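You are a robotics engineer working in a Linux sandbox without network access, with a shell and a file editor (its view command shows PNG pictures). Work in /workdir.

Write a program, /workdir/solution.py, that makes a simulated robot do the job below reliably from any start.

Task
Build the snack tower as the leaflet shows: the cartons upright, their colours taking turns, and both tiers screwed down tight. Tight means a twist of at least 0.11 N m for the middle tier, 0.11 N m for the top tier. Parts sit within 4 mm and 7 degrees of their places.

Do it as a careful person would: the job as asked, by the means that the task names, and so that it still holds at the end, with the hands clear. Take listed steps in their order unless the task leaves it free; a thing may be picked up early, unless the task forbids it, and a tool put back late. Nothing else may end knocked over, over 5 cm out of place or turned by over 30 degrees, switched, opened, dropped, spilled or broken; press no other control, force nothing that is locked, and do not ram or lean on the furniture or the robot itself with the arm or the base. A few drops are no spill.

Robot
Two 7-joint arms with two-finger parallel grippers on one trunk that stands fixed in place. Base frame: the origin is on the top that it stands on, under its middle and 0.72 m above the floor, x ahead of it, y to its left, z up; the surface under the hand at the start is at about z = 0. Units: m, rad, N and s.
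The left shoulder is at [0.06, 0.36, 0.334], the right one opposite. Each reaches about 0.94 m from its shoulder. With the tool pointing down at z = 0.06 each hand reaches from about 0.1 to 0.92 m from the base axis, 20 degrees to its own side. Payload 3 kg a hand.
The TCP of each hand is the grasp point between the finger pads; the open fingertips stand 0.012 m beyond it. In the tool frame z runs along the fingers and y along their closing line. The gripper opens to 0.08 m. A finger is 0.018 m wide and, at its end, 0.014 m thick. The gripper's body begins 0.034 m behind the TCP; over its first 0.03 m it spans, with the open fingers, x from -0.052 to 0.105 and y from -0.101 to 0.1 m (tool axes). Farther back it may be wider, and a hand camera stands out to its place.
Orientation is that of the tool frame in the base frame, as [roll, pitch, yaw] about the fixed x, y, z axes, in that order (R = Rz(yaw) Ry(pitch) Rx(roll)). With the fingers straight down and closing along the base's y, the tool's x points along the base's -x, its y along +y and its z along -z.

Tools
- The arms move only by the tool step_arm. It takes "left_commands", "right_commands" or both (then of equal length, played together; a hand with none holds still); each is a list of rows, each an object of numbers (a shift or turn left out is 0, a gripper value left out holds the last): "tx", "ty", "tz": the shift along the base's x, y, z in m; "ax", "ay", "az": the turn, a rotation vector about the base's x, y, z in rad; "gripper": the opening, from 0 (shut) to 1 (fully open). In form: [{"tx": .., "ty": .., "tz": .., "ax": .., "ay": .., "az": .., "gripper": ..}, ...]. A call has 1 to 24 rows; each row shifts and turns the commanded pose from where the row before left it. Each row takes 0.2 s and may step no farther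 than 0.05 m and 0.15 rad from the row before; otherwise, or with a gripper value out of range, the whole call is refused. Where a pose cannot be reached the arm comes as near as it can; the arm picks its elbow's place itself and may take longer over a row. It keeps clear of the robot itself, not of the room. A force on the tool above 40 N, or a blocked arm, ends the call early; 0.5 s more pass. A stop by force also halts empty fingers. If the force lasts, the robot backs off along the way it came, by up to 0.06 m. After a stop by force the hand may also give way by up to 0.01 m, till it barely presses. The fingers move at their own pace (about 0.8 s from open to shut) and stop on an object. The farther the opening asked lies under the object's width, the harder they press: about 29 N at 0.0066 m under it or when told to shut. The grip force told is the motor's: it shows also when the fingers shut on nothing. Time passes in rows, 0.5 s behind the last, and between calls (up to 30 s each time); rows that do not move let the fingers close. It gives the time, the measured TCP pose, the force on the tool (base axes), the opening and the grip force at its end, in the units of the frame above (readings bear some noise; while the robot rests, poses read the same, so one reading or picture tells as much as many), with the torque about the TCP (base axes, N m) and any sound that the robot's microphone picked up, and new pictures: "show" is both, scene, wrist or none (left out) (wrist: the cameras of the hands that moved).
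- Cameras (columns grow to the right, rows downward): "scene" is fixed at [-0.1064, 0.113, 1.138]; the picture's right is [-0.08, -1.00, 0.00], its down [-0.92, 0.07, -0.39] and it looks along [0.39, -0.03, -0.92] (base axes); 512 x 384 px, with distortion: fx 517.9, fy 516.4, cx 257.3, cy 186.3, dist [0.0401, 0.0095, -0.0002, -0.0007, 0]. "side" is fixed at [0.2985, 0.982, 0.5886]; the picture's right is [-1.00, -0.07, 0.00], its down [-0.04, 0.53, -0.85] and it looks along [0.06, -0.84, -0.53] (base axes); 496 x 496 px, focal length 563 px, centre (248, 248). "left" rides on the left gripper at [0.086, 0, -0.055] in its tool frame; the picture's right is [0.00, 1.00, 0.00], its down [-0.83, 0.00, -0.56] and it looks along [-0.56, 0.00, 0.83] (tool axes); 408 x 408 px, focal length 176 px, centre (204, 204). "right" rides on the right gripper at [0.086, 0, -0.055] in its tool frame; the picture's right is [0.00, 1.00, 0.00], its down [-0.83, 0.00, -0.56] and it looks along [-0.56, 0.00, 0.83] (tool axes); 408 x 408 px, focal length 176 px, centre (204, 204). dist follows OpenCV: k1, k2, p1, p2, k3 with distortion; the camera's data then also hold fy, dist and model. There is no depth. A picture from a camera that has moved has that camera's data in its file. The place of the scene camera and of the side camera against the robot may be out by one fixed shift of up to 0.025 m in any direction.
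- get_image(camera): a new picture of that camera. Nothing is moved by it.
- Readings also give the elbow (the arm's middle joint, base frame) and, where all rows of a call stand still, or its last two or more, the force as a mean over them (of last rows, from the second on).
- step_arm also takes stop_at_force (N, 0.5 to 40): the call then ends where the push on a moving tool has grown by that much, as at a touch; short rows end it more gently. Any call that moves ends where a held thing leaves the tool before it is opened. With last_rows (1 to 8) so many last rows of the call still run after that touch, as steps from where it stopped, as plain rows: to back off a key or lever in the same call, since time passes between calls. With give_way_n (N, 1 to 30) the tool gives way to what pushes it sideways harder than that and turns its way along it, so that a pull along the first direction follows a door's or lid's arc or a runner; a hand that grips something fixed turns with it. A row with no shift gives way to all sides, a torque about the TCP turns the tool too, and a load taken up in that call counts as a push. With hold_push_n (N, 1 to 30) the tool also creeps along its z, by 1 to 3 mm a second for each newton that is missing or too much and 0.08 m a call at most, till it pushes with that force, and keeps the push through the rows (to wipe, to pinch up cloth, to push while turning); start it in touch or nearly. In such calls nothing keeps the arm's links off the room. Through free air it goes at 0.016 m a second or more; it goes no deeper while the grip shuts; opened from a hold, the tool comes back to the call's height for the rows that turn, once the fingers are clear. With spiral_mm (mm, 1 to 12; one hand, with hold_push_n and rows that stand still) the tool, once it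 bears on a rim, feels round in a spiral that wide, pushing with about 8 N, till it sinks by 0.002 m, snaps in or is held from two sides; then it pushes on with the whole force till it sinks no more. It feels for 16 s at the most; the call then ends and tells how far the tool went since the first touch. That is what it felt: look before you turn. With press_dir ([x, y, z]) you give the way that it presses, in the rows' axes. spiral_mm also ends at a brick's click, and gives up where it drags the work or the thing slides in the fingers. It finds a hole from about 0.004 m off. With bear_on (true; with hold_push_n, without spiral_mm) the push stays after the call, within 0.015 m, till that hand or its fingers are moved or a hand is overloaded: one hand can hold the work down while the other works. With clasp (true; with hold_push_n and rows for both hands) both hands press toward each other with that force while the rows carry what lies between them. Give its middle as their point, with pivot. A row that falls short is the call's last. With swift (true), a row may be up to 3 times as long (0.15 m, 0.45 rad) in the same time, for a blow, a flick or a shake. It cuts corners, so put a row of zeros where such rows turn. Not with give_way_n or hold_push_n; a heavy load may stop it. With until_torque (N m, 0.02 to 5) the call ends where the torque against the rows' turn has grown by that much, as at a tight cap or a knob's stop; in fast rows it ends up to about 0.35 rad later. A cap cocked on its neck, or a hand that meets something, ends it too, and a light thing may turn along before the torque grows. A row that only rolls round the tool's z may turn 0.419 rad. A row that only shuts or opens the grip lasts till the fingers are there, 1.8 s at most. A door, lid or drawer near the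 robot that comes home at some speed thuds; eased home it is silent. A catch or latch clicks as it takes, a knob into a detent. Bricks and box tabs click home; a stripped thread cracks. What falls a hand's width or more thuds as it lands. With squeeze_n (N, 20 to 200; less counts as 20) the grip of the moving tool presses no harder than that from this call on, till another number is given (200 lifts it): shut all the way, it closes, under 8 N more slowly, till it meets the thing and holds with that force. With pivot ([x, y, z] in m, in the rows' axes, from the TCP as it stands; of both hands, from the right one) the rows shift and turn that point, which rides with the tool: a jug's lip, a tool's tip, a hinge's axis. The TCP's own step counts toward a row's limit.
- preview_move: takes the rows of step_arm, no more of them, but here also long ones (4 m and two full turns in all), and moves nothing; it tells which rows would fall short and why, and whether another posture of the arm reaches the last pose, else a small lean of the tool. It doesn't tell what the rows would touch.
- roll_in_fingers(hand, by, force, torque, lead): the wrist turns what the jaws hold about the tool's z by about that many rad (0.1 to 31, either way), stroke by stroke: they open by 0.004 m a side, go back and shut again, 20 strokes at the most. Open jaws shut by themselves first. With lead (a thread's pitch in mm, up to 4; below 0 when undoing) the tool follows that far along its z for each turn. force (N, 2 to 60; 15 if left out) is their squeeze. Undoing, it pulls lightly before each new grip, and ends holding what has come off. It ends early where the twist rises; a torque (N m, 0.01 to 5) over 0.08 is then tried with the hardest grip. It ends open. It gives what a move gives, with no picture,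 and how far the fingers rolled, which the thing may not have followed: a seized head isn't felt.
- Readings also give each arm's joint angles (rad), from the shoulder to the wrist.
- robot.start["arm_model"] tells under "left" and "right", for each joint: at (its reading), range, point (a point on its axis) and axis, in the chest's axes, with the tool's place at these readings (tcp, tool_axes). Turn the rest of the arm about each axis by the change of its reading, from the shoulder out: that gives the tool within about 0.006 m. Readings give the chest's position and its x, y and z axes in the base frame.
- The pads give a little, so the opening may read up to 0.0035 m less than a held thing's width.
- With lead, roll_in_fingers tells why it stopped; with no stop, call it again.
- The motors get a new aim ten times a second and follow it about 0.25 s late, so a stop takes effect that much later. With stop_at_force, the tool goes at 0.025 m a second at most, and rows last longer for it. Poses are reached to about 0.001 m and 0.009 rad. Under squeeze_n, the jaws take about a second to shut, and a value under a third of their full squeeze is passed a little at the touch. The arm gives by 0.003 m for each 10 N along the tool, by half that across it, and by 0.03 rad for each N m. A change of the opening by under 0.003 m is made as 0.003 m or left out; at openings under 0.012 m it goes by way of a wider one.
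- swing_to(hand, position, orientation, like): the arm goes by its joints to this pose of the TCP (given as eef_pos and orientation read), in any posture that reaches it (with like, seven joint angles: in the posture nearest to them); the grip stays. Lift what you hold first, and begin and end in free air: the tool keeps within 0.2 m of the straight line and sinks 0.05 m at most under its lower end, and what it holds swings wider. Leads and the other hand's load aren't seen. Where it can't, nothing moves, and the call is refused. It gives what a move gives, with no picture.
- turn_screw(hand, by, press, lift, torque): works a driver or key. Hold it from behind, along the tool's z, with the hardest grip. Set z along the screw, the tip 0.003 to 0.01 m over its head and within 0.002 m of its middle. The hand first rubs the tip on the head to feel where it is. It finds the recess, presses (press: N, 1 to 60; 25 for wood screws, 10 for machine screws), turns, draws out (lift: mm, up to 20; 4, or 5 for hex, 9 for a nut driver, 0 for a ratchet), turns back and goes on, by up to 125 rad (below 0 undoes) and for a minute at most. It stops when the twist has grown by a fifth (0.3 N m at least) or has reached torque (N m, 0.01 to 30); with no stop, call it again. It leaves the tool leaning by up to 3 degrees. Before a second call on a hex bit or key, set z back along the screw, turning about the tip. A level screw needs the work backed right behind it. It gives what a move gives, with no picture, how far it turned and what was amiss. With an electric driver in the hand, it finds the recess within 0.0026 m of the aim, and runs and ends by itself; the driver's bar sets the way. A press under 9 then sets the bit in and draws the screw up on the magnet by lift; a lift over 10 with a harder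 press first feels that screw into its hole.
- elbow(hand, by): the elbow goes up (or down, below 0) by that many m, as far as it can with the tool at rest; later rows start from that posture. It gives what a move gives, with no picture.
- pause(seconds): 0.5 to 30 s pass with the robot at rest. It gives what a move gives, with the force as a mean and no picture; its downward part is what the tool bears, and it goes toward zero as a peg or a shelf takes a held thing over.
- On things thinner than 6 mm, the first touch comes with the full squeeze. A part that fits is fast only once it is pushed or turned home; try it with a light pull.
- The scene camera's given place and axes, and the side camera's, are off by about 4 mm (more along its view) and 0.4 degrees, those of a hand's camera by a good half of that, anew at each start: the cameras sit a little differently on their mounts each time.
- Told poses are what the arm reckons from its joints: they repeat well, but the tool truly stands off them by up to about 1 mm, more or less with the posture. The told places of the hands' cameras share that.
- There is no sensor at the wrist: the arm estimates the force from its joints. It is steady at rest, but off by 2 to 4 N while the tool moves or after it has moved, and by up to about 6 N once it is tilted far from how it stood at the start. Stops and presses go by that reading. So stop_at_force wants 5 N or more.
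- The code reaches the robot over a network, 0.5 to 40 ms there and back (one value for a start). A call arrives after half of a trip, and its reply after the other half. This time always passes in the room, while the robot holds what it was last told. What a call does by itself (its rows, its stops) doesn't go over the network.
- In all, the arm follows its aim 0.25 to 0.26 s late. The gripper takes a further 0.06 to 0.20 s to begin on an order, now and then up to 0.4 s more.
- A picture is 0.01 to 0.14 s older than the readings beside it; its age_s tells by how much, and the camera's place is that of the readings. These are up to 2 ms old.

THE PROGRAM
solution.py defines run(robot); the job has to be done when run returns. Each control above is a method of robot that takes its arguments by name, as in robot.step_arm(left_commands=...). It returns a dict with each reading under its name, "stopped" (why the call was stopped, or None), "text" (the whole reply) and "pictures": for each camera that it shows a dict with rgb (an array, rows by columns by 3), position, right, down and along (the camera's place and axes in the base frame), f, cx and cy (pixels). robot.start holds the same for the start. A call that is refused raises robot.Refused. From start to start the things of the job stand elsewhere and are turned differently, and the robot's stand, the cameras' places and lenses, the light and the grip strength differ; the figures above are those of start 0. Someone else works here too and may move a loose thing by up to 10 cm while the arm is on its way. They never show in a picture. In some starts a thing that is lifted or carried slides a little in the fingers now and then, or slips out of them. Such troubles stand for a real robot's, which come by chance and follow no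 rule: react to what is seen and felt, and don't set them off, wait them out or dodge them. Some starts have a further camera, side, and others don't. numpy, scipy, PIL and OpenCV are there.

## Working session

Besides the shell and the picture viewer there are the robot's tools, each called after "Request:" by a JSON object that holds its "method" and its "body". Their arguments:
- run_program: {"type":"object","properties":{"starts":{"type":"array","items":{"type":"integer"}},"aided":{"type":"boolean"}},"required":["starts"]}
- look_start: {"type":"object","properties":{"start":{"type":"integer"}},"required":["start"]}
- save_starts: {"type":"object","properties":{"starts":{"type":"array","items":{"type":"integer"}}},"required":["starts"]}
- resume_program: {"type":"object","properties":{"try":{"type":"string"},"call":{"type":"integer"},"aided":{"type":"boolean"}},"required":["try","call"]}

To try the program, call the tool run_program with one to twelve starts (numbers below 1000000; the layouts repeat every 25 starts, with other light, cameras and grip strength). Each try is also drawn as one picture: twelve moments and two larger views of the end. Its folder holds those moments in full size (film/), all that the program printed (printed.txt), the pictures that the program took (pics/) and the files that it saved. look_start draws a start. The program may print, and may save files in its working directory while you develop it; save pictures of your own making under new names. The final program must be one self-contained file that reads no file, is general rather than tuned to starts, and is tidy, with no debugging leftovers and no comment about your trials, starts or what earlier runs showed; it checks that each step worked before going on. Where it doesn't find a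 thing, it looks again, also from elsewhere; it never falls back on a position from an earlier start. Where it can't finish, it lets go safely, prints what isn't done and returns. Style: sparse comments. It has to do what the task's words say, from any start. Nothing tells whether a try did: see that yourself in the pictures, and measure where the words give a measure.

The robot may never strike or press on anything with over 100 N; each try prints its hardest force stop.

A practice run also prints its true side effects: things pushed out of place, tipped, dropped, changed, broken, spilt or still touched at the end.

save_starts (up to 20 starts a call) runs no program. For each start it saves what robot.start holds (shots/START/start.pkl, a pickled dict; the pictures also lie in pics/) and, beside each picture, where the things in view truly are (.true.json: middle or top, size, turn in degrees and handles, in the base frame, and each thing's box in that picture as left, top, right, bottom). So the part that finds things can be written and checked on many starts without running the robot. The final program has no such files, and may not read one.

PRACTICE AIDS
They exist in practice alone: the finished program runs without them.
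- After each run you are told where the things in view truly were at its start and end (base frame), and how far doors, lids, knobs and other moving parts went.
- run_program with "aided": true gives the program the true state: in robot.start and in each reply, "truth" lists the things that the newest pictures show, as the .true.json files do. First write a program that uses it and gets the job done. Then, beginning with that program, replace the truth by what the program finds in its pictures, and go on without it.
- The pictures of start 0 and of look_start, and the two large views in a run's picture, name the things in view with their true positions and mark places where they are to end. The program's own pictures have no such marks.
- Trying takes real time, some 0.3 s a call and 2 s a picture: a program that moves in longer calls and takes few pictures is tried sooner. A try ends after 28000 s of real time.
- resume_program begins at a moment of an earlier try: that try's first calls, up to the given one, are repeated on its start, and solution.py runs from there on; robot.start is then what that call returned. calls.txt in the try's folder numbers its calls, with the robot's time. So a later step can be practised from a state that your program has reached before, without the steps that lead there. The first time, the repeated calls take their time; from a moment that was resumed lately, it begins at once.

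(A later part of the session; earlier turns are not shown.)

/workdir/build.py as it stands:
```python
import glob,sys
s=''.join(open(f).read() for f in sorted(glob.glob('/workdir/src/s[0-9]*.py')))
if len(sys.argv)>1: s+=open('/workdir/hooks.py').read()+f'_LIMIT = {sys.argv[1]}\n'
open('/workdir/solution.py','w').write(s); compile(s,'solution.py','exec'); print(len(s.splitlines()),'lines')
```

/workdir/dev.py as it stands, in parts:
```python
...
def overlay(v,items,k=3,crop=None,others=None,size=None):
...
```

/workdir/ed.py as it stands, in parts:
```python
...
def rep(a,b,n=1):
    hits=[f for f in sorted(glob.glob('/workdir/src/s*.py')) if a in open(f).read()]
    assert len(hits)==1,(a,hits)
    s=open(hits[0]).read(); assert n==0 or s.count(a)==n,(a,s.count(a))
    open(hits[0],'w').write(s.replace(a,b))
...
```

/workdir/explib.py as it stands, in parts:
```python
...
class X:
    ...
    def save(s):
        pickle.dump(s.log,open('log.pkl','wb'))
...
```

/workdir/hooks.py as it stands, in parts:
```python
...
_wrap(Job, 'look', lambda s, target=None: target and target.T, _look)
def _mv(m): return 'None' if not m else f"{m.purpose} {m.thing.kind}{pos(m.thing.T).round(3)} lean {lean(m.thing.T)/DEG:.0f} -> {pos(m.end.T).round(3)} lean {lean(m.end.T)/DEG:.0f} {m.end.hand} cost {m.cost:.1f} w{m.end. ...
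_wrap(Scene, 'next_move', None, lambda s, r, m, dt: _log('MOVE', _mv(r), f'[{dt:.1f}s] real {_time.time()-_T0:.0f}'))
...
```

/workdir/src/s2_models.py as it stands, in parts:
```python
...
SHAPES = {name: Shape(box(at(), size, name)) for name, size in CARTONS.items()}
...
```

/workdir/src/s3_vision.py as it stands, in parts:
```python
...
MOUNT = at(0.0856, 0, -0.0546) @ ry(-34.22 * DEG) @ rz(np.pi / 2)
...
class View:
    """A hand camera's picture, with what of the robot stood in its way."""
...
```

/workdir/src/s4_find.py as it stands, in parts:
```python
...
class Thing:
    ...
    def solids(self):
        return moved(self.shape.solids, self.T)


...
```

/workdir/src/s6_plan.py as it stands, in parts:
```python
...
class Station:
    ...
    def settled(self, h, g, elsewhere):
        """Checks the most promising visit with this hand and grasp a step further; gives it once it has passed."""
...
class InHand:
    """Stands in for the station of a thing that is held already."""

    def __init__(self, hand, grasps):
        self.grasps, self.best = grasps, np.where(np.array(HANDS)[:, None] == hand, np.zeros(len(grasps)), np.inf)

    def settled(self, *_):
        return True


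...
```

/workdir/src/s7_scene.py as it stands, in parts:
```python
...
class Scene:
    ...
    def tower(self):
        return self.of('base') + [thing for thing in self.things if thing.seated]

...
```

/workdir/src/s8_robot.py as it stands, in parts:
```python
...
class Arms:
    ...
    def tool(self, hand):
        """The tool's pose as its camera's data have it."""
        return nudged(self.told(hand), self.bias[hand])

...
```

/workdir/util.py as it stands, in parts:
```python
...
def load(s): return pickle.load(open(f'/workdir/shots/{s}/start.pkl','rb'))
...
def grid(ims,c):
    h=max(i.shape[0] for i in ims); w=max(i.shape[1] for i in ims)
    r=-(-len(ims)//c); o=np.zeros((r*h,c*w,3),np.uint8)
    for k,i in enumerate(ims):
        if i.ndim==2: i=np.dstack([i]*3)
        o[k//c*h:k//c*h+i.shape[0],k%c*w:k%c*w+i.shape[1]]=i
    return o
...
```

```bash
cd /workdir && cat ed.py && python - <<'E'
from ed import *
rep('''    def settled(self, *_):
        return True
''','''    def settled(self, *_):
        return self
''')
rep('''    """Stands in for the station of a thing that is held already."""

''','''    """Stands in for the station of a thing that is held already, and for the visit there."""
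    cost = 0.0

''')
E
sed -i 's/if m.start is not True else/if not isinstance(m.start, InHand) else/' hooks.py; cat runs/007_start14/out.txt | cut -c1-260 | head -50; grep -v '^   ' runs/007_start2/out.txt | cut -c1-260 | head -30
```

```text
import glob
def rep(a,b,n=1):
    hits=[f for f in sorted(glob.glob('/workdir/src/s*.py')) if a in open(f).read()]
    assert len(hits)==1,(a,hits)
    s=open(hits[0]).read(); assert n==0 or s.count(a)==n,(a,s.count(a))
    open(hits[0],'w').write(s.replace(a,b))
def between(a,z,b):
    hits=[f for f in sorted(glob.glob('/workdir/src/s*.py')) if a in open(f).read()]
    assert len(hits)==1,(a,hits)
    s=open(hits[0]).read(); assert s.count(a)==1; i=s.index(a); j=s.index(z,i+1) if z else len(s)
    open(hits[0],'w').write(s[:i]+b+s[j:])
   1 2.3 step l n5 by(-235.3 232.4 -21.4|3.3 14.8 -24.9) e(0.3 -0.5 -0.7|-0.2 -0.0 -0.0) F[-1.9, -1.7, 0.8] Tz -0.11 z249.3 w80.0 
   4 4.9 step l n6 by(118.6 -69.5 20.4|0.2 -0.1 -75.0) e(-0.4 0.1 0.5|0.2 -0.0 0.0) F[-1.1, 0.7, -0.8] Tz 0.04 z270.2 w80.0 
   7 6.6 step l n5 by(-19.5 -180.3 -0.5|-5.6 5.4 -69.9) e(-1.1 -0.0 -0.2|-0.3 0.0 -0.4) F[0.2, -0.5, 0.9] Tz 0.15 z269.5 w80.0 
   10 8.9 step l n7 by(-79.1 60.2 -19.9|15.0 -11.3 84.6) e(0.4 0.9 0.9|0.0 -0.0 0.4) F[-1.1, -2.2, 0.5] Tz 0.11 z250.5 w80.0 
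   13 11.0 step l n7 by(-60.2 -160.9 -1.0|-6.0 -6.4 84.6) e(0.6 -0.9 0.0|-0.1 -0.0 -0.0) F[-0.9, 1.5, 0.0] Tz 0.25 z249.5 w80.0 
   16 12.7 step l n5 by(129.5 -69.2 20.0|-0.0 0.1 70.0) e(0.1 0.5 0.3|0.0 0.2 0.3) F[0.2, 2.0, -0.5] Tz 0.32 z269.8 w80.0 
 FOUND [9.5s] base[0.34 0.   0.  ] q0.82 hoop[ 0.47 -0.43  0.01] q0.83 middle[ 0.3  -0.23  0.01] q0.76 top[ 0.48 -0.2   0.01] q0.83 holder[ 0.31 -0.42  0.01] q0.79 parts board[ 0.41 -0.31 -0.  ] q0.90 carton board[ 0.36  0.31 -0.  ] q0.63 side table[ 0.37  0.6
 FOUND [0.5s] teal[0.26 0.37 0.05] q0.65 missing {}
   19 26.3 swin r dq 0.01 e(-0.7 0.4 0.7) q[-0.  -0.7  0.   1.8  0.   1.6  0.3] z687.0 w80.0 
   20 27.0 swin l dq 0.01 e(-0.6 0.4 0.2) q[ 0.  -0.2  0.5  2.5  0.5  0.9  1.4] z269.8 w80.0 
MOVE seat red[0.506 0.147 0.046] lean 51 -> [0.309 0.056 0.064] lean 0 left cost 0.7 w22 tilt 9/60 [0.2s] real 65
   21 29.5 swin l dq 0.18 e(-0.1 0.5 -0.4) q[ 0.2  0.   0.2  2.5 -0.1  0.5  0.2] z198.8 w80.0 
   22 32.9 step l n1 g38.0 e(-0.7 -0.1 0.3|0.1 -0.0 -0.3) F[0.4, -0.7, -0.1] Tz 0.14 z199.1 w37.0 
  look v13 0.1s red q0.82 d(0.2 -0.1 0.2|-0.4 -0.2 -0.2) err(1.0 -0.3 -0.5) tilt 50.3/50;
   24 34.2 swin l dq 0.02 e(-0.3 0.4 0.1) q[ 0.4  0.3  0.1  2.5 -0.1  0.3  0.3] z109.8 w37.0 
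  look v14 0.1s red q0.86 d(0.2 0.0 -0.1|0.5 -0.0 0.1) err(1.2 -0.2 -0.6) tilt 50.4/50;
   26 38.2 step l n17 by(7.0 -2.4 -40.0|0.2 -0.1 0.4) e(-0.6 0.8 -0.5|0.2 0.0 0.1) F[0.0, -0.4, 0.0] Tz 0.23 z69.3 w37.0 
   27 39.9 step l n1 g0.0 e(0.0 0.0 0.0|0.0 0.0 0.0) F[0.1, -0.3, -0.1] Tz 0.23 z69.3 w21.5 
   28 41.7 step l n3 by(0.0 0.0 26.0|0.0 0.0 0.0) e(1.1 -0.9 -0.3|-0.0 -0.2 0.0) F[-0.1, 0.5, -0.4] Tz 0.18 z95.0 w21.5 
   29 42.8 swin l dq 0.02 e(-0.2 -0.2 0.1) q[ 0.4  0.1  0.1  2.4 -0.1  0.4  0.2] z185.6 w21.5 
  look v15 0.0s hold q0.82 (-0.7 0.1 -0.9|-0.0 -1.1 -0.1) err(2.0 -0.1 0.1) tilt 48.7/49;
CRASH Traceback (most recent call last):
  File "solution.py", line 1966, in run
    try: _run(robot)
         ~~~~^^^^^^^
  File "solution.py", line 1904, in run
    Job(robot).build()
    ~~~~~~~~~~~~~~~~^^
  File "solution.py", line 1895, in build
    if not self.advance():
           ~~~~~~~~~~~~^^
  File "solution.py", line 1960, in _advance
    try: return _adv(self)
                ~~~~^^^^^^
  File "solution.py", line 1878, in advance
    move = self.plan_put(seat=self.misses < 7)
  File "solution.py", line 1923, in new
    r = old(self, *a, **k)
  File "solution.py", line 1785, in plan_put
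    return seat and self.scene.to_seat(self.held, source, 7) or self.scene.aside(self.held, source)
                    ~~~~~~~~~~~~~~~~~~^^^^^^^^^^^^^^^^^^^^^^
  File "solution.py", line 1412, in to_seat
    move = best_move(thing, source, self.station(thing, source.grasps, poses, PUT_PLAY, costs), most)
  File "solution.py", line 1167, in best_move
    if end and (cost := start.cost + end.cost + source.grasps['cost'][g]) < (move.cost if move else most):
                        ^^^^^^^^^^
AttributeError: 'bool' object has no attribute 'cost'

END ['base'] real 91 cpu 13
 FOUND [10.6s] base[ 0.34 -0.09 -0.  ] q0.80 hoop[ 0.51 -0.51  0.01] q0.82 middle[ 0.32 -0.32  0.01] q0.78 top[ 0.53 -0.34  0.01] q0.84 holder[ 0.31 -0.51  0.01] q0.83 parts board[ 0.43 -0.43  0.  ] q0.87 carton board[0.36 0.2  0.  ] q0.61 side table[ 0.36  0.
 FOUND [0.5s] missing {'yellow': 1}
  look v13 0.1s
 FOUND [0.5s] missing {'yellow': 1}
  look v14 0.1s
 FOUND [0.6s] missing {'yellow': 1}
  look v15 0.1s
 FOUND [0.6s] missing {'yellow': 1}
  look v16 0.1s
 FOUND [0.6s] missing {'yellow': 1}
  look v17 0.1s
 FOUND [0.6s] missing {'yellow': 1}
  look v18 0.0s
 FOUND [0.7s] missing {'yellow': 1}
MOVE seat red[0.508 0.077 0.039] lean 56 -> [ 0.385 -0.14   0.064] lean 0 right cost 0.9 w48 tilt 16/50 [0.3s] real 130
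  look v19 0.1s red q0.92 d(0.1 0.2 -0.3|-0.2 0.4 -0.1) err(1.0 0.1 0.1) tilt 56.5/56;
  look v20 0.1s red q0.91 d(-0.0 0.0 -0.1|-0.0 0.0 0.1) err(0.9 0.2 0.0) tilt 56.5/56;
  look v21 0.1s hold q0.88 (-0.5 0.1 1.3|-0.0 0.5 -0.1) err(1.5 0.3 -1.7) tilt 56.5/56;
CRASH Traceback (most recent call last):
  File "solution.py", line 1966, in run
  File "solution.py", line 1904, in run
  File "solution.py", line 1895, in build
  File "solution.py", line 1960, in _advance
  File "solution.py", line 1878, in advance
  File "solution.py", line 1923, in new
  File "solution.py", line 1785, in plan_put
  File "solution.py", line 1412, in to_seat
  File "solution.py", line 1167, in best_move
AttributeError: 'bool' object has no attribute 'cost'
```

```bash
cd /workdir && python build.py 1500
```

```text
1970 lines
```

Request:
{"method": "run_program", "body": {"starts": [14,1,8], "aided": true}}

```text
start 14: the program ran to its end; ended at 306 s after 229 calls; force stops 0; side effects: tower hoop is still touched; picture: runs/008_start14/film.png
truly, at the start (base frame, m): gold tower base middle [0.341, 0.005, 0.062], turned -87.0 degrees; red biscuit carton middle [0.45, 0.439, 0.052], turned 102.0 degrees; teal biscuit carton middle [0.261, 0.371, 0.052], turned 87.0 degrees; red biscuit carton middle [0.505, 0.147, 0.047], turned 164.0 degrees; teal biscuit carton middle [0.248, 0.237, 0.052], turned -174.0 degrees; red biscuit carton middle [0.445, 0.371, 0.052], turned -120.0 degrees; teal biscuit carton middle [0.367, 0.406, 0.052], turned -5.0 degrees; pink sweet carton middle [0.402, 0.284, 0.036], turned 65.0 degrees; yellow sweet carton middle [0.264, 0.313, 0.036], turned 133.0 degrees; pink sweet carton middle [0.268, 0.44, 0.036], turned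 99.0 degrees; yellow sweet carton middle [0.317, 0.181, 0.036], turned 46.0 degrees; purple ribbon hoop middle [0.467, -0.425, 0.019], turned -155.0 degrees; orange lollipop middle [0.237, -0.414, 0.007], turned -62.0 degrees; orange lollipop middle [0.431, -0.293, 0.015], turned 175.0 degrees; orange lollipop middle [0.354, -0.429, 0.015], turned -37.0 degrees; middle tier middle [0.296, -0.23, 0.047], turned 30.0 degrees
truly, at the end (base frame, m): gold tower base middle [0.341, 0.005, 0.062], turned -87.0 degrees; red biscuit carton middle [0.402, 0.008, 0.064], turned -87.0 degrees; teal biscuit carton middle [0.281, 0.002, 0.064], turned -87.0 degrees; red biscuit carton middle [0.309, 0.056, 0.064], turned 33.0 degrees; teal biscuit carton middle [0.375, -0.046, 0.064], turned -147.0 degrees; red biscuit carton middle [0.314, -0.049, 0.064], turned -27.0 degrees; teal biscuit carton middle [0.37, 0.059, 0.064], turned -27.0 degrees; pink sweet carton middle [0.402, 0.284, 0.036], turned 65.0 degrees; yellow sweet carton middle [0.264, 0.313, 0.036], turned 133.0 degrees; pink sweet carton middle [0.268, 0.44, 0.036], turned 99.0 degrees; yellow sweet carton middle [0.317, 0.181, 0.036], turned 46.0 degrees; purple ribbon hoop middle [0.467, -0.425, 0.135], turned -154.0 degrees; orange lollipop middle [0.237, -0.414, 0.007], turned -62.0 degrees; orange lollipop middle [0.431, -0.293, 0.015], turned 175.0 degrees; orange lollipop middle [0.354, -0.429, 0.015], turned -37.0 degrees; middle tier middle [0.296, -0.23, 0.047], turned 30.0 degrees

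start 1: the program ran to its end; ended at 362 s after 263 calls; force stops 0; side effects: none; picture: runs/008_start1/film.png
truly, at the start (base frame, m): gold tower base middle [0.332, -0.095, 0.062], turned 9.0 degrees; red biscuit carton middle [0.254, 0.3, 0.052], turned -119.0 degrees; teal biscuit carton middle [0.247, 0.153, 0.052], turned 37.0 degrees; red biscuit carton middle [0.441, 0.064, 0.052], turned 22.0 degrees; teal biscuit carton middle [0.168, 0.07, 0.024], turned -176.0 degrees; red biscuit carton middle [0.495, 0.406, 0.024], turned -106.0 degrees; teal biscuit carton middle [0.315, 0.093, 0.052], turned 84.0 degrees; pink sweet carton middle [0.465, 0.281, 0.036], turned -15.0 degrees; yellow sweet carton middle [0.291, 0.204, 0.036], turned 18.0 degrees; pink sweet carton middle [0.24, 0.361, 0.028], turned -165.0 degrees; yellow sweet carton middle [0.408, 0.235, 0.036], turned 75.0 degrees; purple ribbon hoop middle [0.529, -0.506, 0.019], turned -101.0 degrees; orange lollipop middle [0.226, -0.497, 0.012], turned 105.0 degrees; orange lollipop middle [0.315, -0.49, 0.015], turned 5.0 degrees; orange lollipop middle [0.226, -0.556, 0.007], turned 15.0 degrees; middle tier middle [0.344, -0.333, 0.047], turned -97.0 degrees
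truly, at the end (base frame, m): gold tower base middle [0.332, -0.095, 0.062], turned 9.0 degrees; red biscuit carton middle [0.379, -0.057, 0.064], turned 129.0 degrees; teal biscuit carton middle [0.389, -0.117, 0.064], turned -111.0 degrees; red biscuit carton middle [0.275, -0.073, 0.064], turned -111.0 degrees; teal biscuit carton middle [0.289, -0.131, 0.065], turned -51.0 degrees; red biscuit carton middle [0.341, -0.156, 0.064], turned -171.0 degrees; teal biscuit carton middle [0.323, -0.034, 0.064], turned -171.0 degrees; pink sweet carton middle [0.465, 0.281, 0.036], turned -15.0 degrees; yellow sweet carton middle [0.291, 0.204, 0.036], turned 18.0 degrees; pink sweet carton middle [0.24, 0.361, 0.028], turned -165.0 degrees; yellow sweet carton middle [0.408, 0.235, 0.036], turned 75.0 degrees; purple ribbon hoop middle [0.353, -0.098, 0.087], turned 131.0 degrees; orange lollipop middle [0.226, -0.497, 0.012], turned 105.0 degrees; orange lollipop middle [0.315, -0.49, 0.015], turned 5.0 degrees; orange lollipop middle [0.226, -0.556, 0.007], turned 15.0 degrees; middle tier middle [0.344, -0.333, 0.047], turned -97.0 degrees

start 8: the program ran to its end; ended at 274 s after 203 calls; force stops 0; side effects: tower hoop is still touched; picture: runs/008_start8/film.png
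truly, at the start (base frame, m): gold tower base middle [0.353, -0.004, 0.062], turned 4.0 degrees; red biscuit carton middle [0.448, 0.304, 0.052], turned 22.0 degrees; teal biscuit carton middle [0.241, 0.323, 0.052], turned 75.0 degrees; red biscuit carton middle [0.417, 0.226, 0.052], turned 2.0 degrees; teal biscuit carton middle [0.334, 0.289, 0.052], turned 151.0 degrees; red biscuit carton middle [0.284, 0.235, 0.052], turned 64.0 degrees; teal biscuit carton middle [0.357, 0.333, 0.052], turned -2.0 degrees; pink sweet carton middle [0.458, 0.353, 0.036], turned 17.0 degrees; yellow sweet carton middle [0.422, 0.474, 0.009], turned 169.0 degrees; pink sweet carton middle [0.251, 0.411, 0.036], turned 85.0 degrees; yellow sweet carton middle [0.363, 0.393, 0.036], turned 149.0 degrees; purple ribbon hoop middle [0.479, -0.399, 0.019], turned 176.0 degrees; orange lollipop middle [0.276, -0.327, 0.015], turned -6.0 degrees; orange lollipop middle [0.359, -0.432, 0.015], turned 83.0 degrees; orange lollipop middle [0.327, -0.479, 0.01], turned -62.0 degrees; middle tier middle [0.34, -0.223, 0.047], turned -88.0 degrees
truly, at the end (base frame, m): gold tower base middle [0.353, -0.004, 0.062], turned 4.0 degrees; red biscuit carton middle [0.403, 0.031, 0.064], turned 125.0 degrees; teal biscuit carton middle [0.408, -0.03, 0.064], turned 64.0 degrees; red biscuit carton middle [0.358, -0.064, 0.064], turned -176.0 degrees; teal biscuit carton middle [0.348, 0.057, 0.064], turned 4.0 degrees; red biscuit carton middle [0.298, 0.023, 0.064], turned -115.0 degrees; teal biscuit carton middle [0.302, -0.039, 0.064], turned -56.0 degrees; pink sweet carton middle [0.458, 0.353, 0.036], turned 17.0 degrees; yellow sweet carton middle [0.422, 0.474, 0.009], turned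 169.0 degrees; pink sweet carton middle [0.251, 0.411, 0.036], turned 85.0 degrees; yellow sweet carton middle [0.363, 0.393, 0.036], turned 149.0 degrees; purple ribbon hoop middle [0.365, 0.25, 0.042], turned 92.0 degrees; orange lollipop middle [0.276, -0.327, 0.015], turned -6.0 degrees; orange lollipop middle [0.359, -0.432, 0.015], turned 83.0 degrees; orange lollipop middle [0.327, -0.479, 0.01], turned -62.0 degrees; middle tier middle [0.34, -0.223, 0.047], turned -88.0 degrees
```

```bash
cd /workdir; cat > lg.sh <<'E'
#!/bin/bash
# lg.sh run [pattern to start from] [n lines] [v]
f=$(ls -d runs/$1* | head -1)/out.txt
if [ "$4" = v ]; then sed -n "/${2:-.}/,\$p" $f | cut -c1-200 | head -${3:-60}; else sed -n "/${2:-.}/,\$p" $f | grep -v '^   ' | cut -c1-200 | head -${3:-60}; fi
E
chmod +x lg.sh; ./lg.sh 008_start14 MOVE 27 v | tail -14; for s in 14 1/ 8; do echo == $s; grep -h "SEATED\|SETBACK" runs/008_start$s/out.txt | head -7|tr '\n' ' '; echo; ./lg.sh 008_start$s 'MOVE.*hoop' 22; done
```

```text
  look v16 0.1s hold q0.81 (0.2 -0.1 -0.1|-0.1 -1.9 -0.0) err(0.0 -0.8 -0.2) tilt 1.7/0; base q0.78 d(-0.4 0.1 0.1|0.0 0.0 0.0) err(1.2 -0.1 0.2) tilt 0.0/0;
   33 47.2 swin l dq 0.00 e(-0.0 0.2 0.1) q[ 0.3  0.3  0.3  2.5  0.9  1.2 -2.7] z125.6 w21.5 
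  look v17 0.1s hold q0.78 (0.4 -0.0 -0.1|-0.1 -2.1 -0.0) err(0.3 -0.8 -0.2) tilt 0.1/2; base q0.67 d(-0.0 0.1 -0.3|-0.0 0.0 0.0) err(1.2 -0.0 -0.1) tilt 0.0/0;
   35 48.2 step l n2 by(-0.4 -0.0 -9.1|-0.1 0.0 0.2) e(0.1 -0.1 -0.4|0.1 0.2 0.3) F[1.6, 2.4, 1.3] Tz 0.4 z116.1 w21.5 
   36 50.3 step l n8 by(-0.1 0.1 -16.6|-0.1 -0.2 -0.3) e(-0.7 -0.7 0.1|-0.2 0.2 -0.2) F[-3.3, 1.7, 2.5] Tz 0.69 z99.6 w21.5 
  look v18 0.1s hold q0.80 (-2.3 0.0 1.2|-0.0 -0.8 -0.2) err(-1.5 -1.5 1.6) tilt 1.0/1;
   38 51.3 step l n1 g31.0 e(1.2 -0.3 -0.2|0.0 0.0 0.0) F[-0.8, 2.5, 1.0] Tz 0.55 z99.4 w31.4 
   39 52.6 step l n4 by(28.6 18.4 21.1|0.0 0.0 0.0) e(-0.3 0.5 -0.2|0.0 0.0 0.0) F[-0.1, 3.6, 0.7] Tz 0.41 z120.3 w31.4 
   40 53.6 swin l dq 0.02 e(0.2 -0.4 0.5) q[ 0.2  0.1  0.2  2.4  0.8  1.4 -2.6] z209.2 w31.4 
  look v19 0.1s red q0.82 d(-1.0 -1.5 -1.3|-0.8 1.7 0.2) err(-2.5 -2.3 -1.1) tilt 0.9/0;
 SEATED red (-2.5 -2.4 -1.1|-1.4 -0.5 -180.0)
MOVE seat red[0.451 0.439 0.052] lean 1 -> [ 0.315 -0.049  0.064] lean 0 left cost 0.0 w22 tilt 1/0 [0.2s] real 115
   42 60.3 swin l dq 0.05 e(0.3 -0.1 -0.1) q[-0.3 -0.2  0.1  2.7  0.   0.7  1.6] z202.8 w31.4 
   43 61.2 step l n1 g38.0 e(0.0 0.0 0.0|0.0 0.0 0.0) F[0.5, -0.5, -0.5] Tz 0.21 z202.8 w38.4 
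== 14
 SEATED red (-2.5 -2.4 -1.1|-1.4 -0.5 -180.0) SETBACK things are not where they were  SEATED red (0.3 0.9 0.2|0.1 -0.4 0.6)  SEATED red (-0.3 -0.4 0.4|0.3 -0.0 179.7)  SEATED teal (0.5 0.4 -0.9|0.9 0.7 -179.7)  SEATED teal (2.2 0.7 1.0|-2.0 -3.1 179.1) SETBACK the fingers met something 
MOVE seat hoop[ 0.471 -0.431  0.008] lean 0 -> [0.343 0.005 0.099] lean 0 right cost 0.2 w2 tilt 0/0 [0.0s] real 611
  look v73 0.1s hoop q0.82 d(0.1 0.2 0.1|0.0 0.0 -0.0) err(1.0 0.6 0.1) tilt 0.0/0;
  look v74 0.1s hoop q0.82 d(-0.2 0.0 0.1|0.0 0.0 -0.0) err(0.9 0.6 0.1) tilt 0.0/0;
  look v75 0.9s hold q0.39 (3.7 1.1 -4.0|5.7 -18.9 0.9) err(1.7 -0.1 13.2) tilt 17.3/3;
 PUT None [0.0s]
END ['base', 'teal', 'teal', 'teal', 'red', 'red', 'red'] real 640 cpu 20
== 1/
 SEATED red (-0.0 2.8 2.2|1.1 -3.6 179.7)  SEATED teal (1.0 0.6 1.5|0.8 0.4 -179.4)  SEATED teal (0.2 1.1 0.4|1.1 0.0 -0.1)  SEATED red (-1.9 0.8 0.8|1.1 1.3 -0.7)  SEATED teal (0.5 -1.4 0.8|-0.2 0.5 0.5)  SEATED red (3.6 -0.8 3.7|-1.4 -2.8 1.0) SETBACK it did not go in 
== 8
 SEATED red (1.1 -2.9 3.6|1.4 -2.7 -179.5)  SEATED red (-0.2 -0.2 1.1|-0.5 0.8 179.2)  SEATED red (0.6 0.5 -0.2|1.1 0.5 -179.8) SETBACK it did not go in  SEATED teal (0.7 -2.2 1.1|-1.2 -0.1 1.1)  SEATED teal (-3.2 -0.4 3.1|0.2 0.4 0.4)  SEATED teal (1.9 -0.2 0.8|-0.0 -0.3 179.8) 
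MOVE seat hoop[ 0.48  -0.406  0.008] lean 0 -> [ 0.354 -0.004  0.099] lean 0 right cost 0.2 w2 tilt 0/0 [0.0s] real 525
  look v64 0.1s hoop q0.72 d(-0.8 -0.1 0.2|0.0 0.0 -2.0) err(0.8 -0.4 0.6) tilt 0.0/0; DOUBT lollipop[ 0.31 -0.49  0.01]
SETBACK things are not where they were
  look v65 0.1s
MOVE seat hoop[ 0.479 -0.406  0.009] lean 0 -> [ 0.354 -0.004  0.099] lean 0 right cost 0.2 w2 tilt 0/0 [0.0s] real 539
  look v66 0.1s hoop q0.73 d(0.5 0.0 -0.1|0.0 0.0 2.0) err(1.1 -0.4 0.5) tilt 0.0/0;
  look v67 0.1s hoop q0.75 d(0.0 0.1 -0.5|0.0 0.0 -2.0) err(1.4 -0.3 0.1) tilt 0.0/0;
  look v68 0.6s hold q0.45 (2.5 0.9 -5.8|0.8 -19.5 0.2) err(3.2 -1.7 5.9) tilt 19.8/1;
 PUT aside hoop[ 0.484 -0.41   0.132] lean 20 -> [0.36  0.249 0.008] lean 0 right cost 2.3 w2 tilt 20 [0.1s]
  look v69 0.7s hold q0.39 (2.1 0.2 -2.6|-0.9 -15.7 -0.1) err(-0.7 -2.8 0.2) tilt 4.8/20;
  look v70 0.7s hold q0.43 (2.3 0.4 -3.5|-0.8 -15.9 -0.0) err(-0.6 -3.0 1.4) tilt 0.5/15;
  look v71 0.6s hold q0.56 (10.8 -0.1 -2.1|-1.8 -49.9 -0.8) err(0.2 -2.0 2.9) tilt 33.6/2;
SETBACK it did not go in
 PUT None [0.0s]
END ['base', 'teal', 'teal', 'teal', 'red', 'red', 'red'] real 602 cpu 27sed: can't read runs/008_start1/calls.txt/out.txt: Not a directory
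```

```bash
cd /workdir && cat dev.py | head -60; cat util.py; cat src/s3_vision.py
```

```text
import glob, pickle, time, sys, os
from util import save, grid
exec(''.join(open(f).read() for f in sorted(glob.glob('/workdir/src/s[0-9]*.py'))))
np.set_printoptions(precision=4,suppress=True,linewidth=170)
def tool_of(st,h):
    T=at(*st[h+'_eef_pos']); T[:3,:3]=Rotation.from_euler('xyz',st[h+'_orientation']).as_matrix(); return T
def logviews(path,cal=True):
    out=[]; L=[l for l in pickle.load(open(path+'/log.pkl','rb')) if l['cam'] in('left','right')]
    f=path+'/skew.pkl'
    if not os.path.exists(f): pickle.dump({h:camera_skew([l['pic'] for l in L if l['cam']==h][:6],.08) for h in set(l['cam'] for l in L)},open(f,'wb'))
    sk=pickle.load(open(f,'rb'))
    for l in L:
        h=l['cam']; st=l['state']; o='left' if h=='right' else 'right'
        B=moved(grown(hand_solids(st[h+'_width'])[:6],.002),tool_of(st,h))
        if 'arm_solids' in globals(): B=join(B,arm_solids(o,np.array([st[o+'_joint angles']]),hand_solids(st[o+'_width']))[0])
        v=View(l['pic'],B,sk[h] if cal else np.eye(4)); v.hand=h; v.log=l; v.width=st[h+'_width']; v.skew=sk[h]; out.append(v)
    return out
def orthos(V,z,res=.002,x=(.8,0),y=(.8,-.85)):
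    X,Y=np.meshgrid(np.arange(x[0],x[1],-res),np.arange(y[0],y[1],-res),indexing='ij'); P=np.stack([X,Y,X*0+z],-1); A=[]
    for v in V:
        px,d=v.project(P); im=lookup(v.rgb,px); im[~v.shows(px)|((px[...,1]>245)&(np.abs(px[...,0]-204)>60))|(d<.05)]=np.nan; A.append(im)
    A=np.sort(np.array(A),0); n=(~np.isnan(A)).sum(0)
    return np.nan_to_num(np.take_along_axis(A,(n//2)[None].clip(0,len(V)-1),0)[0]).clip(0,255).astype(np.uint8)
def overlay(v,items,k=3,crop=None,others=None,size=None):
    im=cv2.resize(np.clip(v.rgb,0,255).astype(np.uint8),None,fx=k,fy=k,interpolation=cv2.INTER_CUBIC); P=[]
    for sh,T in items:
        e=open_edges(v,sh,T,join() if others is None else others,most=2000)
        for p,pl in zip(e['pixel'],e['plain']):
            cv2.circle(im,tuple(np.round(((p+.5)*k-.5)*8).astype(int)),5 if k<3 else 8,(0,160,255) if pl else (0,255,0),-1,cv2.LINE_AA,3); P.append(p)
    if crop and P:
        P=np.array(P); c=(P.min(0)+P.max(0))/2; r=np.ptp(P,axis=0).max()/2+crop
        a=np.maximum((c-r)*k,0).astype(int); b=((c+r)*k).astype(int); im=im[a[1]:b[1],a[0]:b[0]]
    if size: s=size/max(im.shape[:2]); im=cv2.resize(im,None,fx=s,fy=s,interpolation=cv2.INTER_AREA if s<1 else cv2.INTER_LINEAR)
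    return im
def backp(v,u,w,z):
    d=axes(v.T)@np.r_[(np.array([u,w])-v.centre)/v.f,1]; o=pos(v.T); return o+d*(z-o[2])/d[2]
def tri(*obs):
    A=np.zeros((3,3));b=np.zeros(3)
    for v,u,w in obs:
        d=unit(axes(v.T)@np.r_[(np.array([u,w])-v.centre)/v.f,1]); M=np.eye(3)-np.outer(d,d); A+=M; b+=M@pos(v.T)
    return np.linalg.solve(A,b)
SURVEYS={**{s:f'runs/004_start{s}' for s in range(4)},**{s:f'runs/005_start{s}' for s in(4,5,6,7,9,10,11)},**{s:f'runs/006_start{s}' for s in(8,12,13,14,15,16,17,18,19,20,21,23)}}
import pickle, json, numpy as np, cv2, glob
def load(s): return pickle.load(open(f'/workdir/shots/{s}/start.pkl','rb'))
def truth(s):
    out={}
    for f in sorted(glob.glob(f'/workdir/shots/{s}/pics/*.true.json')):
        for t in json.load(open(f))['things']:
            out[(t['name'],tuple(t.get('centre',t.get('top',[]))))]=t
    return list(out.values())
def save(n,im,k=1):
    if k!=1: im=cv2.resize(im,None,fx=k,fy=k,interpolation=cv2.INTER_CUBIC)
    cv2.imwrite('/workdir/v/'+n+'.png',im[...,::-1] if im.ndim==3 else im)
def grid(ims,c):
    h=max(i.shape[0] for i in ims); w=max(i.shape[1] for i in ims)
    r=-(-len(ims)//c); o=np.zeros((r*h,c*w,3),np.uint8)
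    for k,i in enumerate(ims):
        if i.ndim==2: i=np.dstack([i]*3)
        o[k//c*h:k//c*h+i.shape[0],k%c*w:k%c*w+i.shape[1]]=i
    return o
def camR(p): return np.array([p['right'],p['down'],p['along']],float).T
def back(p,u,v,z=0):
    d=camR(p)@np.array([(u-p['cx'])/p['f'],(v-p['cy'])/p.get('fy',p['f']),1]); o=np.array(p['position'])
    return o+d*(z-o[2])/d[2]
def proj(p,X):
    c=(np.asarray(X)-p['position'])@camR(p); x=c[...,0]/c[...,2]; y=c[...,1]/c[...,2]
    if 'dist' in p:
        r=x*x+y*y; k=1+p['dist'][0]*r+p['dist'][1]*r*r; x=x*k;y=y*k
    uv=np.stack([x*p['f']+p['cx'],y*p.get('fy',p['f'])+p['cy']],-1)
    uv[c[...,2]<=0]=-1e4
    return uv
def ortho(p,z=0,res=0.004):
    x,y=np.meshgrid(np.arange(1.0,-0.2,-res),np.arange(1.0,-1.1,-res),indexing='ij')
    uv=proj(p,np.stack([x,y,0*x+z],-1)).astype(np.float32)
    return cv2.remap(p['rgb'],uv[...,0]-.5,uv[...,1]-.5,cv2.INTER_LINEAR)


# ---------------------------------------------------------------- measuring in pictures

# Weights on log red, green and blue whose sum is higher on a paint than beside it.
TONES = {'red': (2.4, -2.0, -0.4), 'teal': (-2.4, 1.6, 0.8), 'pink': (1.2, -3.6, 2.4), 'yellow': (0, 2.6, -2.4),
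         'purple': (0, -3.0, 3.0), 'orange': (3.2, -2.4, -0.8), 'brown': (0, -3.0, 0), 'beige': (-0.4, 0, 3.6),
         'white': (0, 0, 2.6), 'wood': (4.0, 0, -3.0), 'paper': (1.5, 1.5, 0), 'plain': (0, 0, 0)}
BODY_ROW = 342
MOUNT = at(0.0856, 0, -0.0546) @ ry(-34.22 * DEG) @ rz(np.pi / 2)


def lookup(image, pixels):
    flat = pixels.reshape(-1, 2).astype(np.float32)
    padded = np.resize(flat, (-(-len(flat) // 512), 512, 2))
    values = cv2.remap(image, padded, None, cv2.INTER_LINEAR, borderMode=cv2.BORDER_CONSTANT)
    return values.reshape((-1,) + image.shape[2:])[:len(flat)].reshape(pixels.shape[:-1] + image.shape[2:])


class View:
    """A hand camera's picture, with what of the robot stood in its way."""

    def __init__(self, picture, blockers, skew=np.eye(4)):
        rgb = np.asarray(picture['rgb'], np.float32)
        pale = (np.ptp(rgb, axis=2) < 0.16 * rgb.max(2)) & (rgb.max(2) < 245)
        cast = rgb[pale].mean(0) if pale.sum() > 300 else np.ones(3, np.float32)
        self.rgb = rgb * np.clip(cast.mean() / cast, 0.95, 1.05)
        told = at(*picture['position'])
        told[:3, :3] = Rotation.from_matrix(np.array([picture[k] for k in ('right', 'down', 'along')]).T).as_matrix()
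        self.T, self.tool = told @ skew, told @ inv(MOUNT)
        self.f, self.centre = picture['f'], np.array([picture['cx'], picture['cy']]) - 0.5
        self.blockers, self.last_row = blockers, BODY_ROW

    def project(self, points):
        local = (points - pos(self.T)) @ axes(self.T)
        depth = np.maximum(local[..., 2], 1e-4)
        return local[..., :2] * (self.f / depth)[..., None] + self.centre, depth

    def shows(self, pixels, margin=3):
        return ((pixels > margin) & (pixels < np.array([self.rgb.shape[1] - 1, self.last_row]) - margin)).all(-1)


def open_edges(view, shape, T, others, most=160):
    """The edge samples of a posed shape that a view shows."""
    e, R, eye = shape.edges, axes(T).T, pos(view.T)
    p = apply(T, e['p'])
    facing_a, facing_b = dot(e['a'] @ R, unit(p - eye)), dot(e['b'] @ R, unit(p - eye))
    inner = (facing_a < -0.12) & (facing_b < -0.12)
    index = np.flatnonzero((inner | (facing_a * facing_b <= 0)) & view.shows(view.project(p)[0]))
    index = index[np.linspace(0, len(index) - 1, min(len(index), most)).astype(int)]
    e, p, inner = e[index], p[index], inner[index]
    tangent = e['tangent'] @ R
    ray = p - eye - tangent * dot(p - eye, tangent)[:, None]
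    normal = unit(cross(tangent, ray))
    normal[dot(normal, (e['a'] + e['b']) @ R) < 0] *= -1
    k = np.minimum(e['radius'] / np.maximum(norm(ray), 1e-6), 1)[:, None]
    normal = normal * np.sqrt(1 - k * k) - k * unit(ray)
    p = p + normal * e['radius'][:, None]
    pixel, depth = view.project(p)

    sight = unit(pos(T) - eye)
    others = join(others, view.blockers)
    others = others[norm(cross(pos(others['T']) - eye, sight)) < norm(others['half']) + others['grow'] + shape.radius]
    solids = join(moved(shape.solids, T), others)
    enter, leave = ray_spans(eye, p + normal * 0.0002 - eye, solids)
    hit = (enter < leave) & (leave > 0)
    hit[np.arange(len(e)), e['owner']] = False
    paint = shape.solids['paint'][e['owner']]
    behind = np.where(hit, enter, 9).argmin(1)
    alike = hit.any(1) & (solids['paint'][behind] == paint)
    clear = ~(hit & (enter < 1 - 0.002 / depth[:, None])).any(1) & view.shows(pixel) & (k[:, 0] < 0.9)
    flat = (normal @ axes(view.T))[:, :2]
    found = dict(index=index, p=p, normal=normal, pixel=pixel, across=unit(flat), paint=paint, rim=~inner,
                 plain=inner | alike | (paint == 'plain'), gain=view.f / depth / np.maximum(norm(flat), 1e-6))
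    return {name: value[clear] for name, value in found.items()}


def match_edges(view, e, window):
    """How many pixels outward of each sample the picture's edge lies, and how clear it is."""
    if not len(e['p']):
        return np.zeros(0), np.zeros(0)
    steps = np.arange(-np.ceil(window) - 2, np.ceil(window) + 2.1, 0.5)
    line = e['pixel'][:, None] + steps[:, None] * e['across'][:, None]
    beside = (e['across'][:, ::-1] * (0.7, -0.7))[:, None]
    strip = np.clip(np.stack([line - beside, line, line + beside]), 0, view.rgb.shape[1] - 1)
    rgb = lookup(view.rgb, strip).mean(0)
    logs = np.log(rgb + 10)
    jump = logs[:, :-6] - logs[:, 6:]
    slope = norm(rgb[:, 2:-4] - rgb[:, 4:-2])
    tone = np.array([TONES[paint] for paint in e['paint']])
    strength = np.tanh(np.where(e['plain'][:, None], 2.0 * norm(jump), dot(jump, tone[:, None])))
    before, here, after = slope[:, :-2], slope[:, 1:-1], slope[:, 2:]
    steps, strength = steps[4:-4], strength[:, 1:-1] * ((here >= before) & (here > after))
    strength = strength * (here > 0.7 * ndimage.maximum_filter1d(here * (strength > 0.2), 7, axis=1))
    best = np.arange(len(rgb)), (strength * np.exp(-0.5 * (steps / window) ** 2)).argmax(1)
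    bend = np.minimum(before[best] - 2 * here[best] + after[best], -1e-6)
    shift = steps[best[1]] + 0.25 * np.clip((before[best] - after[best]) / bend, -1, 1)
    return shift, np.clip((strength[best] - 0.15) / 0.45, 0, 1)


def spread_of(shift, spin):
    return np.diag(1 / np.concatenate([np.broadcast_to(shift, 3), np.broadcast_to(spin, 3)]) ** 2)


LOOSE = spread_of(0.02, 0.4)


def fit_pose(shape, T, views, others, windows=(4, 2.5, 1.5), prior=None, weight=LOOSE):
    """Moves a pose till the shape's edges lie on those in the views; also gives the share that do."""
    prior = T if prior is None else prior
    quality, n = 0.0, 6 + len(views)
    # One more unknown for each view: how much blur and shade swell the outline.
    stiffness = np.eye(n) / 0.2 ** 2
    stiffness[:6, :6] = weight
    for window in windows:
        rows = [(np.zeros((0, n)), [], [], [], [])]
        for view, column in zip(views, np.eye(len(views))):
            e = open_edges(view, shape, T, others, most=max(90, 420 // len(views)))
            shift, clear = match_edges(view, e, window)
            J = e['gain'][:, None] * np.hstack([e['normal'], cross(e['p'] - pos(T), e['normal'])])
            trust = clear * np.where(e['plain'], 0.5, 1) * min(1, 50 / max(len(shift), 1)) / 0.5 ** 2
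            rows.append((np.hstack([J, np.outer(e['rim'], column)]), shift, trust, clear, np.where(e['plain'], 0.25, 1)))
        J, shift, trust, clear, share = (np.concatenate(column) for column in zip(*rows))
        if len(shift) < 8:
            return T, 0.0
        pull, step = np.r_[offset(prior, T), np.zeros(len(views))], np.zeros(n)
        for scale in window * np.array([1.0, 0.6, 0.45, 0.35, 0.35]):
            w = trust / (1 + ((shift - J @ step) / scale) ** 2) ** 1.5
            step = np.linalg.solve(J.T @ (J * w[:, None]) + stiffness, J.T @ (w * shift) + stiffness @ pull)
        T = nudged(T, step[:6])
        quality = float((share * clear * np.exp(-0.5 * ((shift - J @ step) / 0.8) ** 2)).sum() / (share.sum() + 4))
    return T, quality


def camera_skew(pictures, width):
    """How a hand camera sits off its told place, from where it sees its own fingers."""
    views = [View(picture, join()) for picture in pictures]
    for view in views:
        view.T, view.last_row = MOUNT, view.rgb.shape[0]
    fingers = finger_shape(width, inv(MOUNT))
    e = open_edges(views[0], fingers, MOUNT, join())
    shifts = np.stack(mesh(*[np.arange(-0.009, 0.0091, 0.001)] * 3), 1)
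    pixels = views[0].project(e['p'] + shifts[:, None])[0]
    tone = np.log(np.median([view.rgb[..., 2] for view in views], 0) + 10)
    steps = np.tanh(2 * (lookup(tone, pixels - 1.5 * e['across']) - lookup(tone, pixels + 1.5 * e['across'])))
    T = at(*shifts[steps.sum(1).argmax()]) @ MOUNT
    T, quality = fit_pose(fingers, T, views, join(), (2.5, 1.5, 1), MOUNT, spread_of(0.003, 0.0012))
    return inv(T) @ MOUNT if quality > 0.3 else np.eye(4)


def camera_twist(things, views):
    """The turn of a hand camera about its TCP, which the fingers can't show, that makes its views agree."""
    H, g = np.eye(3) / 0.004 ** 2, np.zeros(3)
    for thing in things:
        others = join(*[other.solids for other in things if other is not thing])
        A, b = np.zeros((9, 9)), np.zeros(9)
        for view in views:
            e = open_edges(view, thing.shape, thing.T, others, 60)
            shift, clear = match_edges(view, e, 2)
            twist = -cross(e['p'] - pos(view.tool), e['normal']) @ axes(view.tool)
            J = e['gain'][:, None] * np.hstack([e['normal'], cross(e['p'] - pos(thing.T), e['normal']), twist])
            w = 2 * clear / (1 + shift ** 2) ** 1.5
            A, b = A + J.T @ (J * w[:, None]), b + J.T @ (w * shift)
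        K = A[6:, :6] @ inv(A[:6, :6] + LOOSE)
        H, g = H + A[6:, 6:] - K @ A[:6, 6:], g + b[6:] - K @ b[:6]
    return nudged(np.eye(4), np.r_[0, 0, 0, np.linalg.solve(H, g)])
```

```bash
cd /workdir && sed -i 's#^f=.*#f=runs/$1/out.txt#' lg.sh && cat >> dev.py <<'E'
def rv(run,n):
    d=pickle.load(open(f'/workdir/runs/{run}/v{n}.pkl','rb')); v=View(d['pic'],d['blockers'],d['skew']); v.n=n; v.state=d['state']; v.hand=d['hand']; return v
def rs(run,tag):
    d=pickle.load(open(f'/workdir/runs/{run}/{tag if isinstance(tag,str) else "s%d"%tag}.pkl','rb')); sc=Scene(); sc.mishaps=d['mishaps']; C={}; sc.held=None
    for t in d['things']:
        th=Thing.__new__(Thing); th.__dict__.update(t); th.shape=SHAPES[t['kind']]
        for n in t['views']:
            if n not in C: C[n]=rv(run,n); C[n].T=C[n].tool@MOUNT@d['skew'][C[n].hand]
        th.views=[C[n] for n in t['views']]; sc.things.append(th)
        if t['held']: sc.held=th
    sc.d=d; return sc
def show(run,ns,name='a',k=2,size=None,c=3,marks=True):
    ims=[]
    for n in ns:
        v=rv(run,n); sc=rs(run,n) if os.path.exists(f'/workdir/runs/{run}/s{n}.pkl') else Scene()
        ims.append(overlay(v,[(t.shape,t.T) for t in sc.things if t.shape.radius<.15 and (marks is True or t.kind in marks)],k,others=sc.solids() if sc.things else None,size=size))
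    save(name,grid(ims,min(c,len(ims))))
E
export OMP_NUM_THREADS=1; python - <<'E'
from dev import *
ims=[]
for run,n in (('008_start14',75),('008_start8',68),('008_start14',17),('008_start14',19)):
    v=rv(run,n); sc=rs(run,n)
    ims.append(overlay(v,[(t.shape,t.T) for t in sc.things if t is sc.held or t in sc.tower()],2,size=600))
save('a',grid(ims,2))
E
./lg.sh 008_start1 'MOVE.*hoop' 24
```

```text
MOVE seat hoop[ 0.535 -0.506  0.008] lean 0 -> [ 0.331 -0.094  0.099] lean 0 right cost 0.2 w2 tilt 0/0 [0.0s] real 657
  look v77 0.1s hoop q0.74 d(0.5 -1.3 -0.4|0.0 0.0 -0.0) err(0.3 0.1 -0.1) tilt 0.0/0;
  look v78 0.1s hoop q0.74 d(-0.1 -1.2 0.2|0.0 0.0 -2.0) err(0.2 -0.8 0.1) tilt 0.0/0;
  look v79 0.1s hold q0.59 (-2.8 -0.9 0.5|-4.0 -3.8 0.0) err(0.9 -0.4 -6.7) tilt 5.8/1;
 PUT seat hoop[ 0.54  -0.505  0.118] lean 6 -> [ 0.331 -0.094  0.099] lean 0 right cost 0.1 w2 tilt 5 [0.0s]
  look v80 0.2s hold q0.67 (-3.1 -0.7 -0.3|-5.0 -4.1 -0.0) err(1.6 0.2 -7.6) tilt 1.6/5; base q0.68 d(0.7 0.0 0.1|0.0 0.0 -0.1) err(-0.5 0.7 0.0) tilt 0.0/0;
  look v81 0.2s hold q0.73 (-2.8 -0.3 -1.1|-5.4 -4.0 -0.0) err(1.5 0.9 -8.1) tilt 0.4/6; base q0.71 d(0.1 -0.2 -0.0|0.0 0.0 0.2) err(-0.4 0.5 -0.0) tilt 0.0/0;
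  look v82 0.1s hold q0.70 (-1.8 0.7 -2.2|-0.1 -0.4 -0.0) err(-0.0 1.3 0.0) tilt 6.6/7;
SETBACK it did not go in
 PUT seat hoop[ 0.329 -0.095  0.108] lean 7 -> [ 0.332 -0.095  0.099] lean 0 right cost 1.3 w2 tilt 0 [0.0s]
  look v83 1.1s hold q0.61 (-2.8 -1.2 0.2|-5.4 -4.7 -0.0) err(-1.6 -1.0 -8.2) tilt 6.5/0; base q0.66 d(0.2 -0.0 -0.2|0.0 0.0 -0.2) err(-0.2 0.4 -0.2) tilt 0.0/0;
  look v84 0.2s hold q0.68 (-2.6 -0.5 -0.9|-5.2 -4.2 -0.1) err(-0.9 -1.5 -7.1) tilt 0.4/6; base q0.67 d(-0.1 -0.1 -0.0|0.0 0.0 0.1) err(-0.3 0.3 -0.2) tilt 0.0/0;
  look v85 0.2s hold q0.69 (-1.6 0.7 -1.8|-0.1 -0.3 -0.0) err(1.4 0.1 0.6) tilt 6.2/6;
SETBACK it did not go in
 PUT seat hoop[ 0.333 -0.093  0.107] lean 6 -> [ 0.332 -0.095  0.099] lean 0 right cost 2.2 w2 tilt 0 [0.1s]
  look v86 0.2s hold q0.58 (-6.1 -0.6 3.0|-4.1 -4.9 -0.0) err(5.3 0.0 -10.1) tilt 6.7/1; base q0.66 d(-0.2 -0.2 0.1|0.0 0.0 0.3) err(-0.5 0.1 -0.1) tilt 0.0/0;
SETBACK things are not where they were
 PUT seat hoop[ 0.341 -0.095  0.205] lean 7 -> [ 0.332 -0.095  0.099] lean 0 right cost 1.5 w2 tilt 6 [0.0s]
  look v87 0.1s hold q0.68 (-2.9 -0.5 -0.3|-4.8 -4.2 -0.1) err(-1.4 -1.2 -8.2) tilt 1.4/6; base q0.62 d(0.0 -0.1 0.0|0.0 0.0 -0.1) err(-0.4 0.0 -0.1) tilt 0.0/0;
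  look v88 0.2s hold q0.68 (-2.6 -0.3 -1.1|-5.2 -4.3 -0.1) err(-1.1 -1.5 -7.5) tilt 0.5/6; base q0.62 d(-0.0 -0.1 -0.2|0.0 0.0 -0.1) err(-0.5 -0.1 -0.3) tilt 0.0/0;
  look v89 0.1s hold q0.68 (-2.3 0.2 -1.4|-3.2 -2.8 -0.1) err(-0.4 -1.2 -4.8) tilt 2.5/6;
  look v90 0.2s hoop q0.53 d(9.5 0.4 8.6|0.2 -6.5 -0.2) err(-7.6 7.4 -34.9) tilt 6.6/35;
MOVE None [1.5s] real 840
END ['base', 'teal', 'teal', 'teal', 'red', 'red', 'red'] real 840 cpu 31
```

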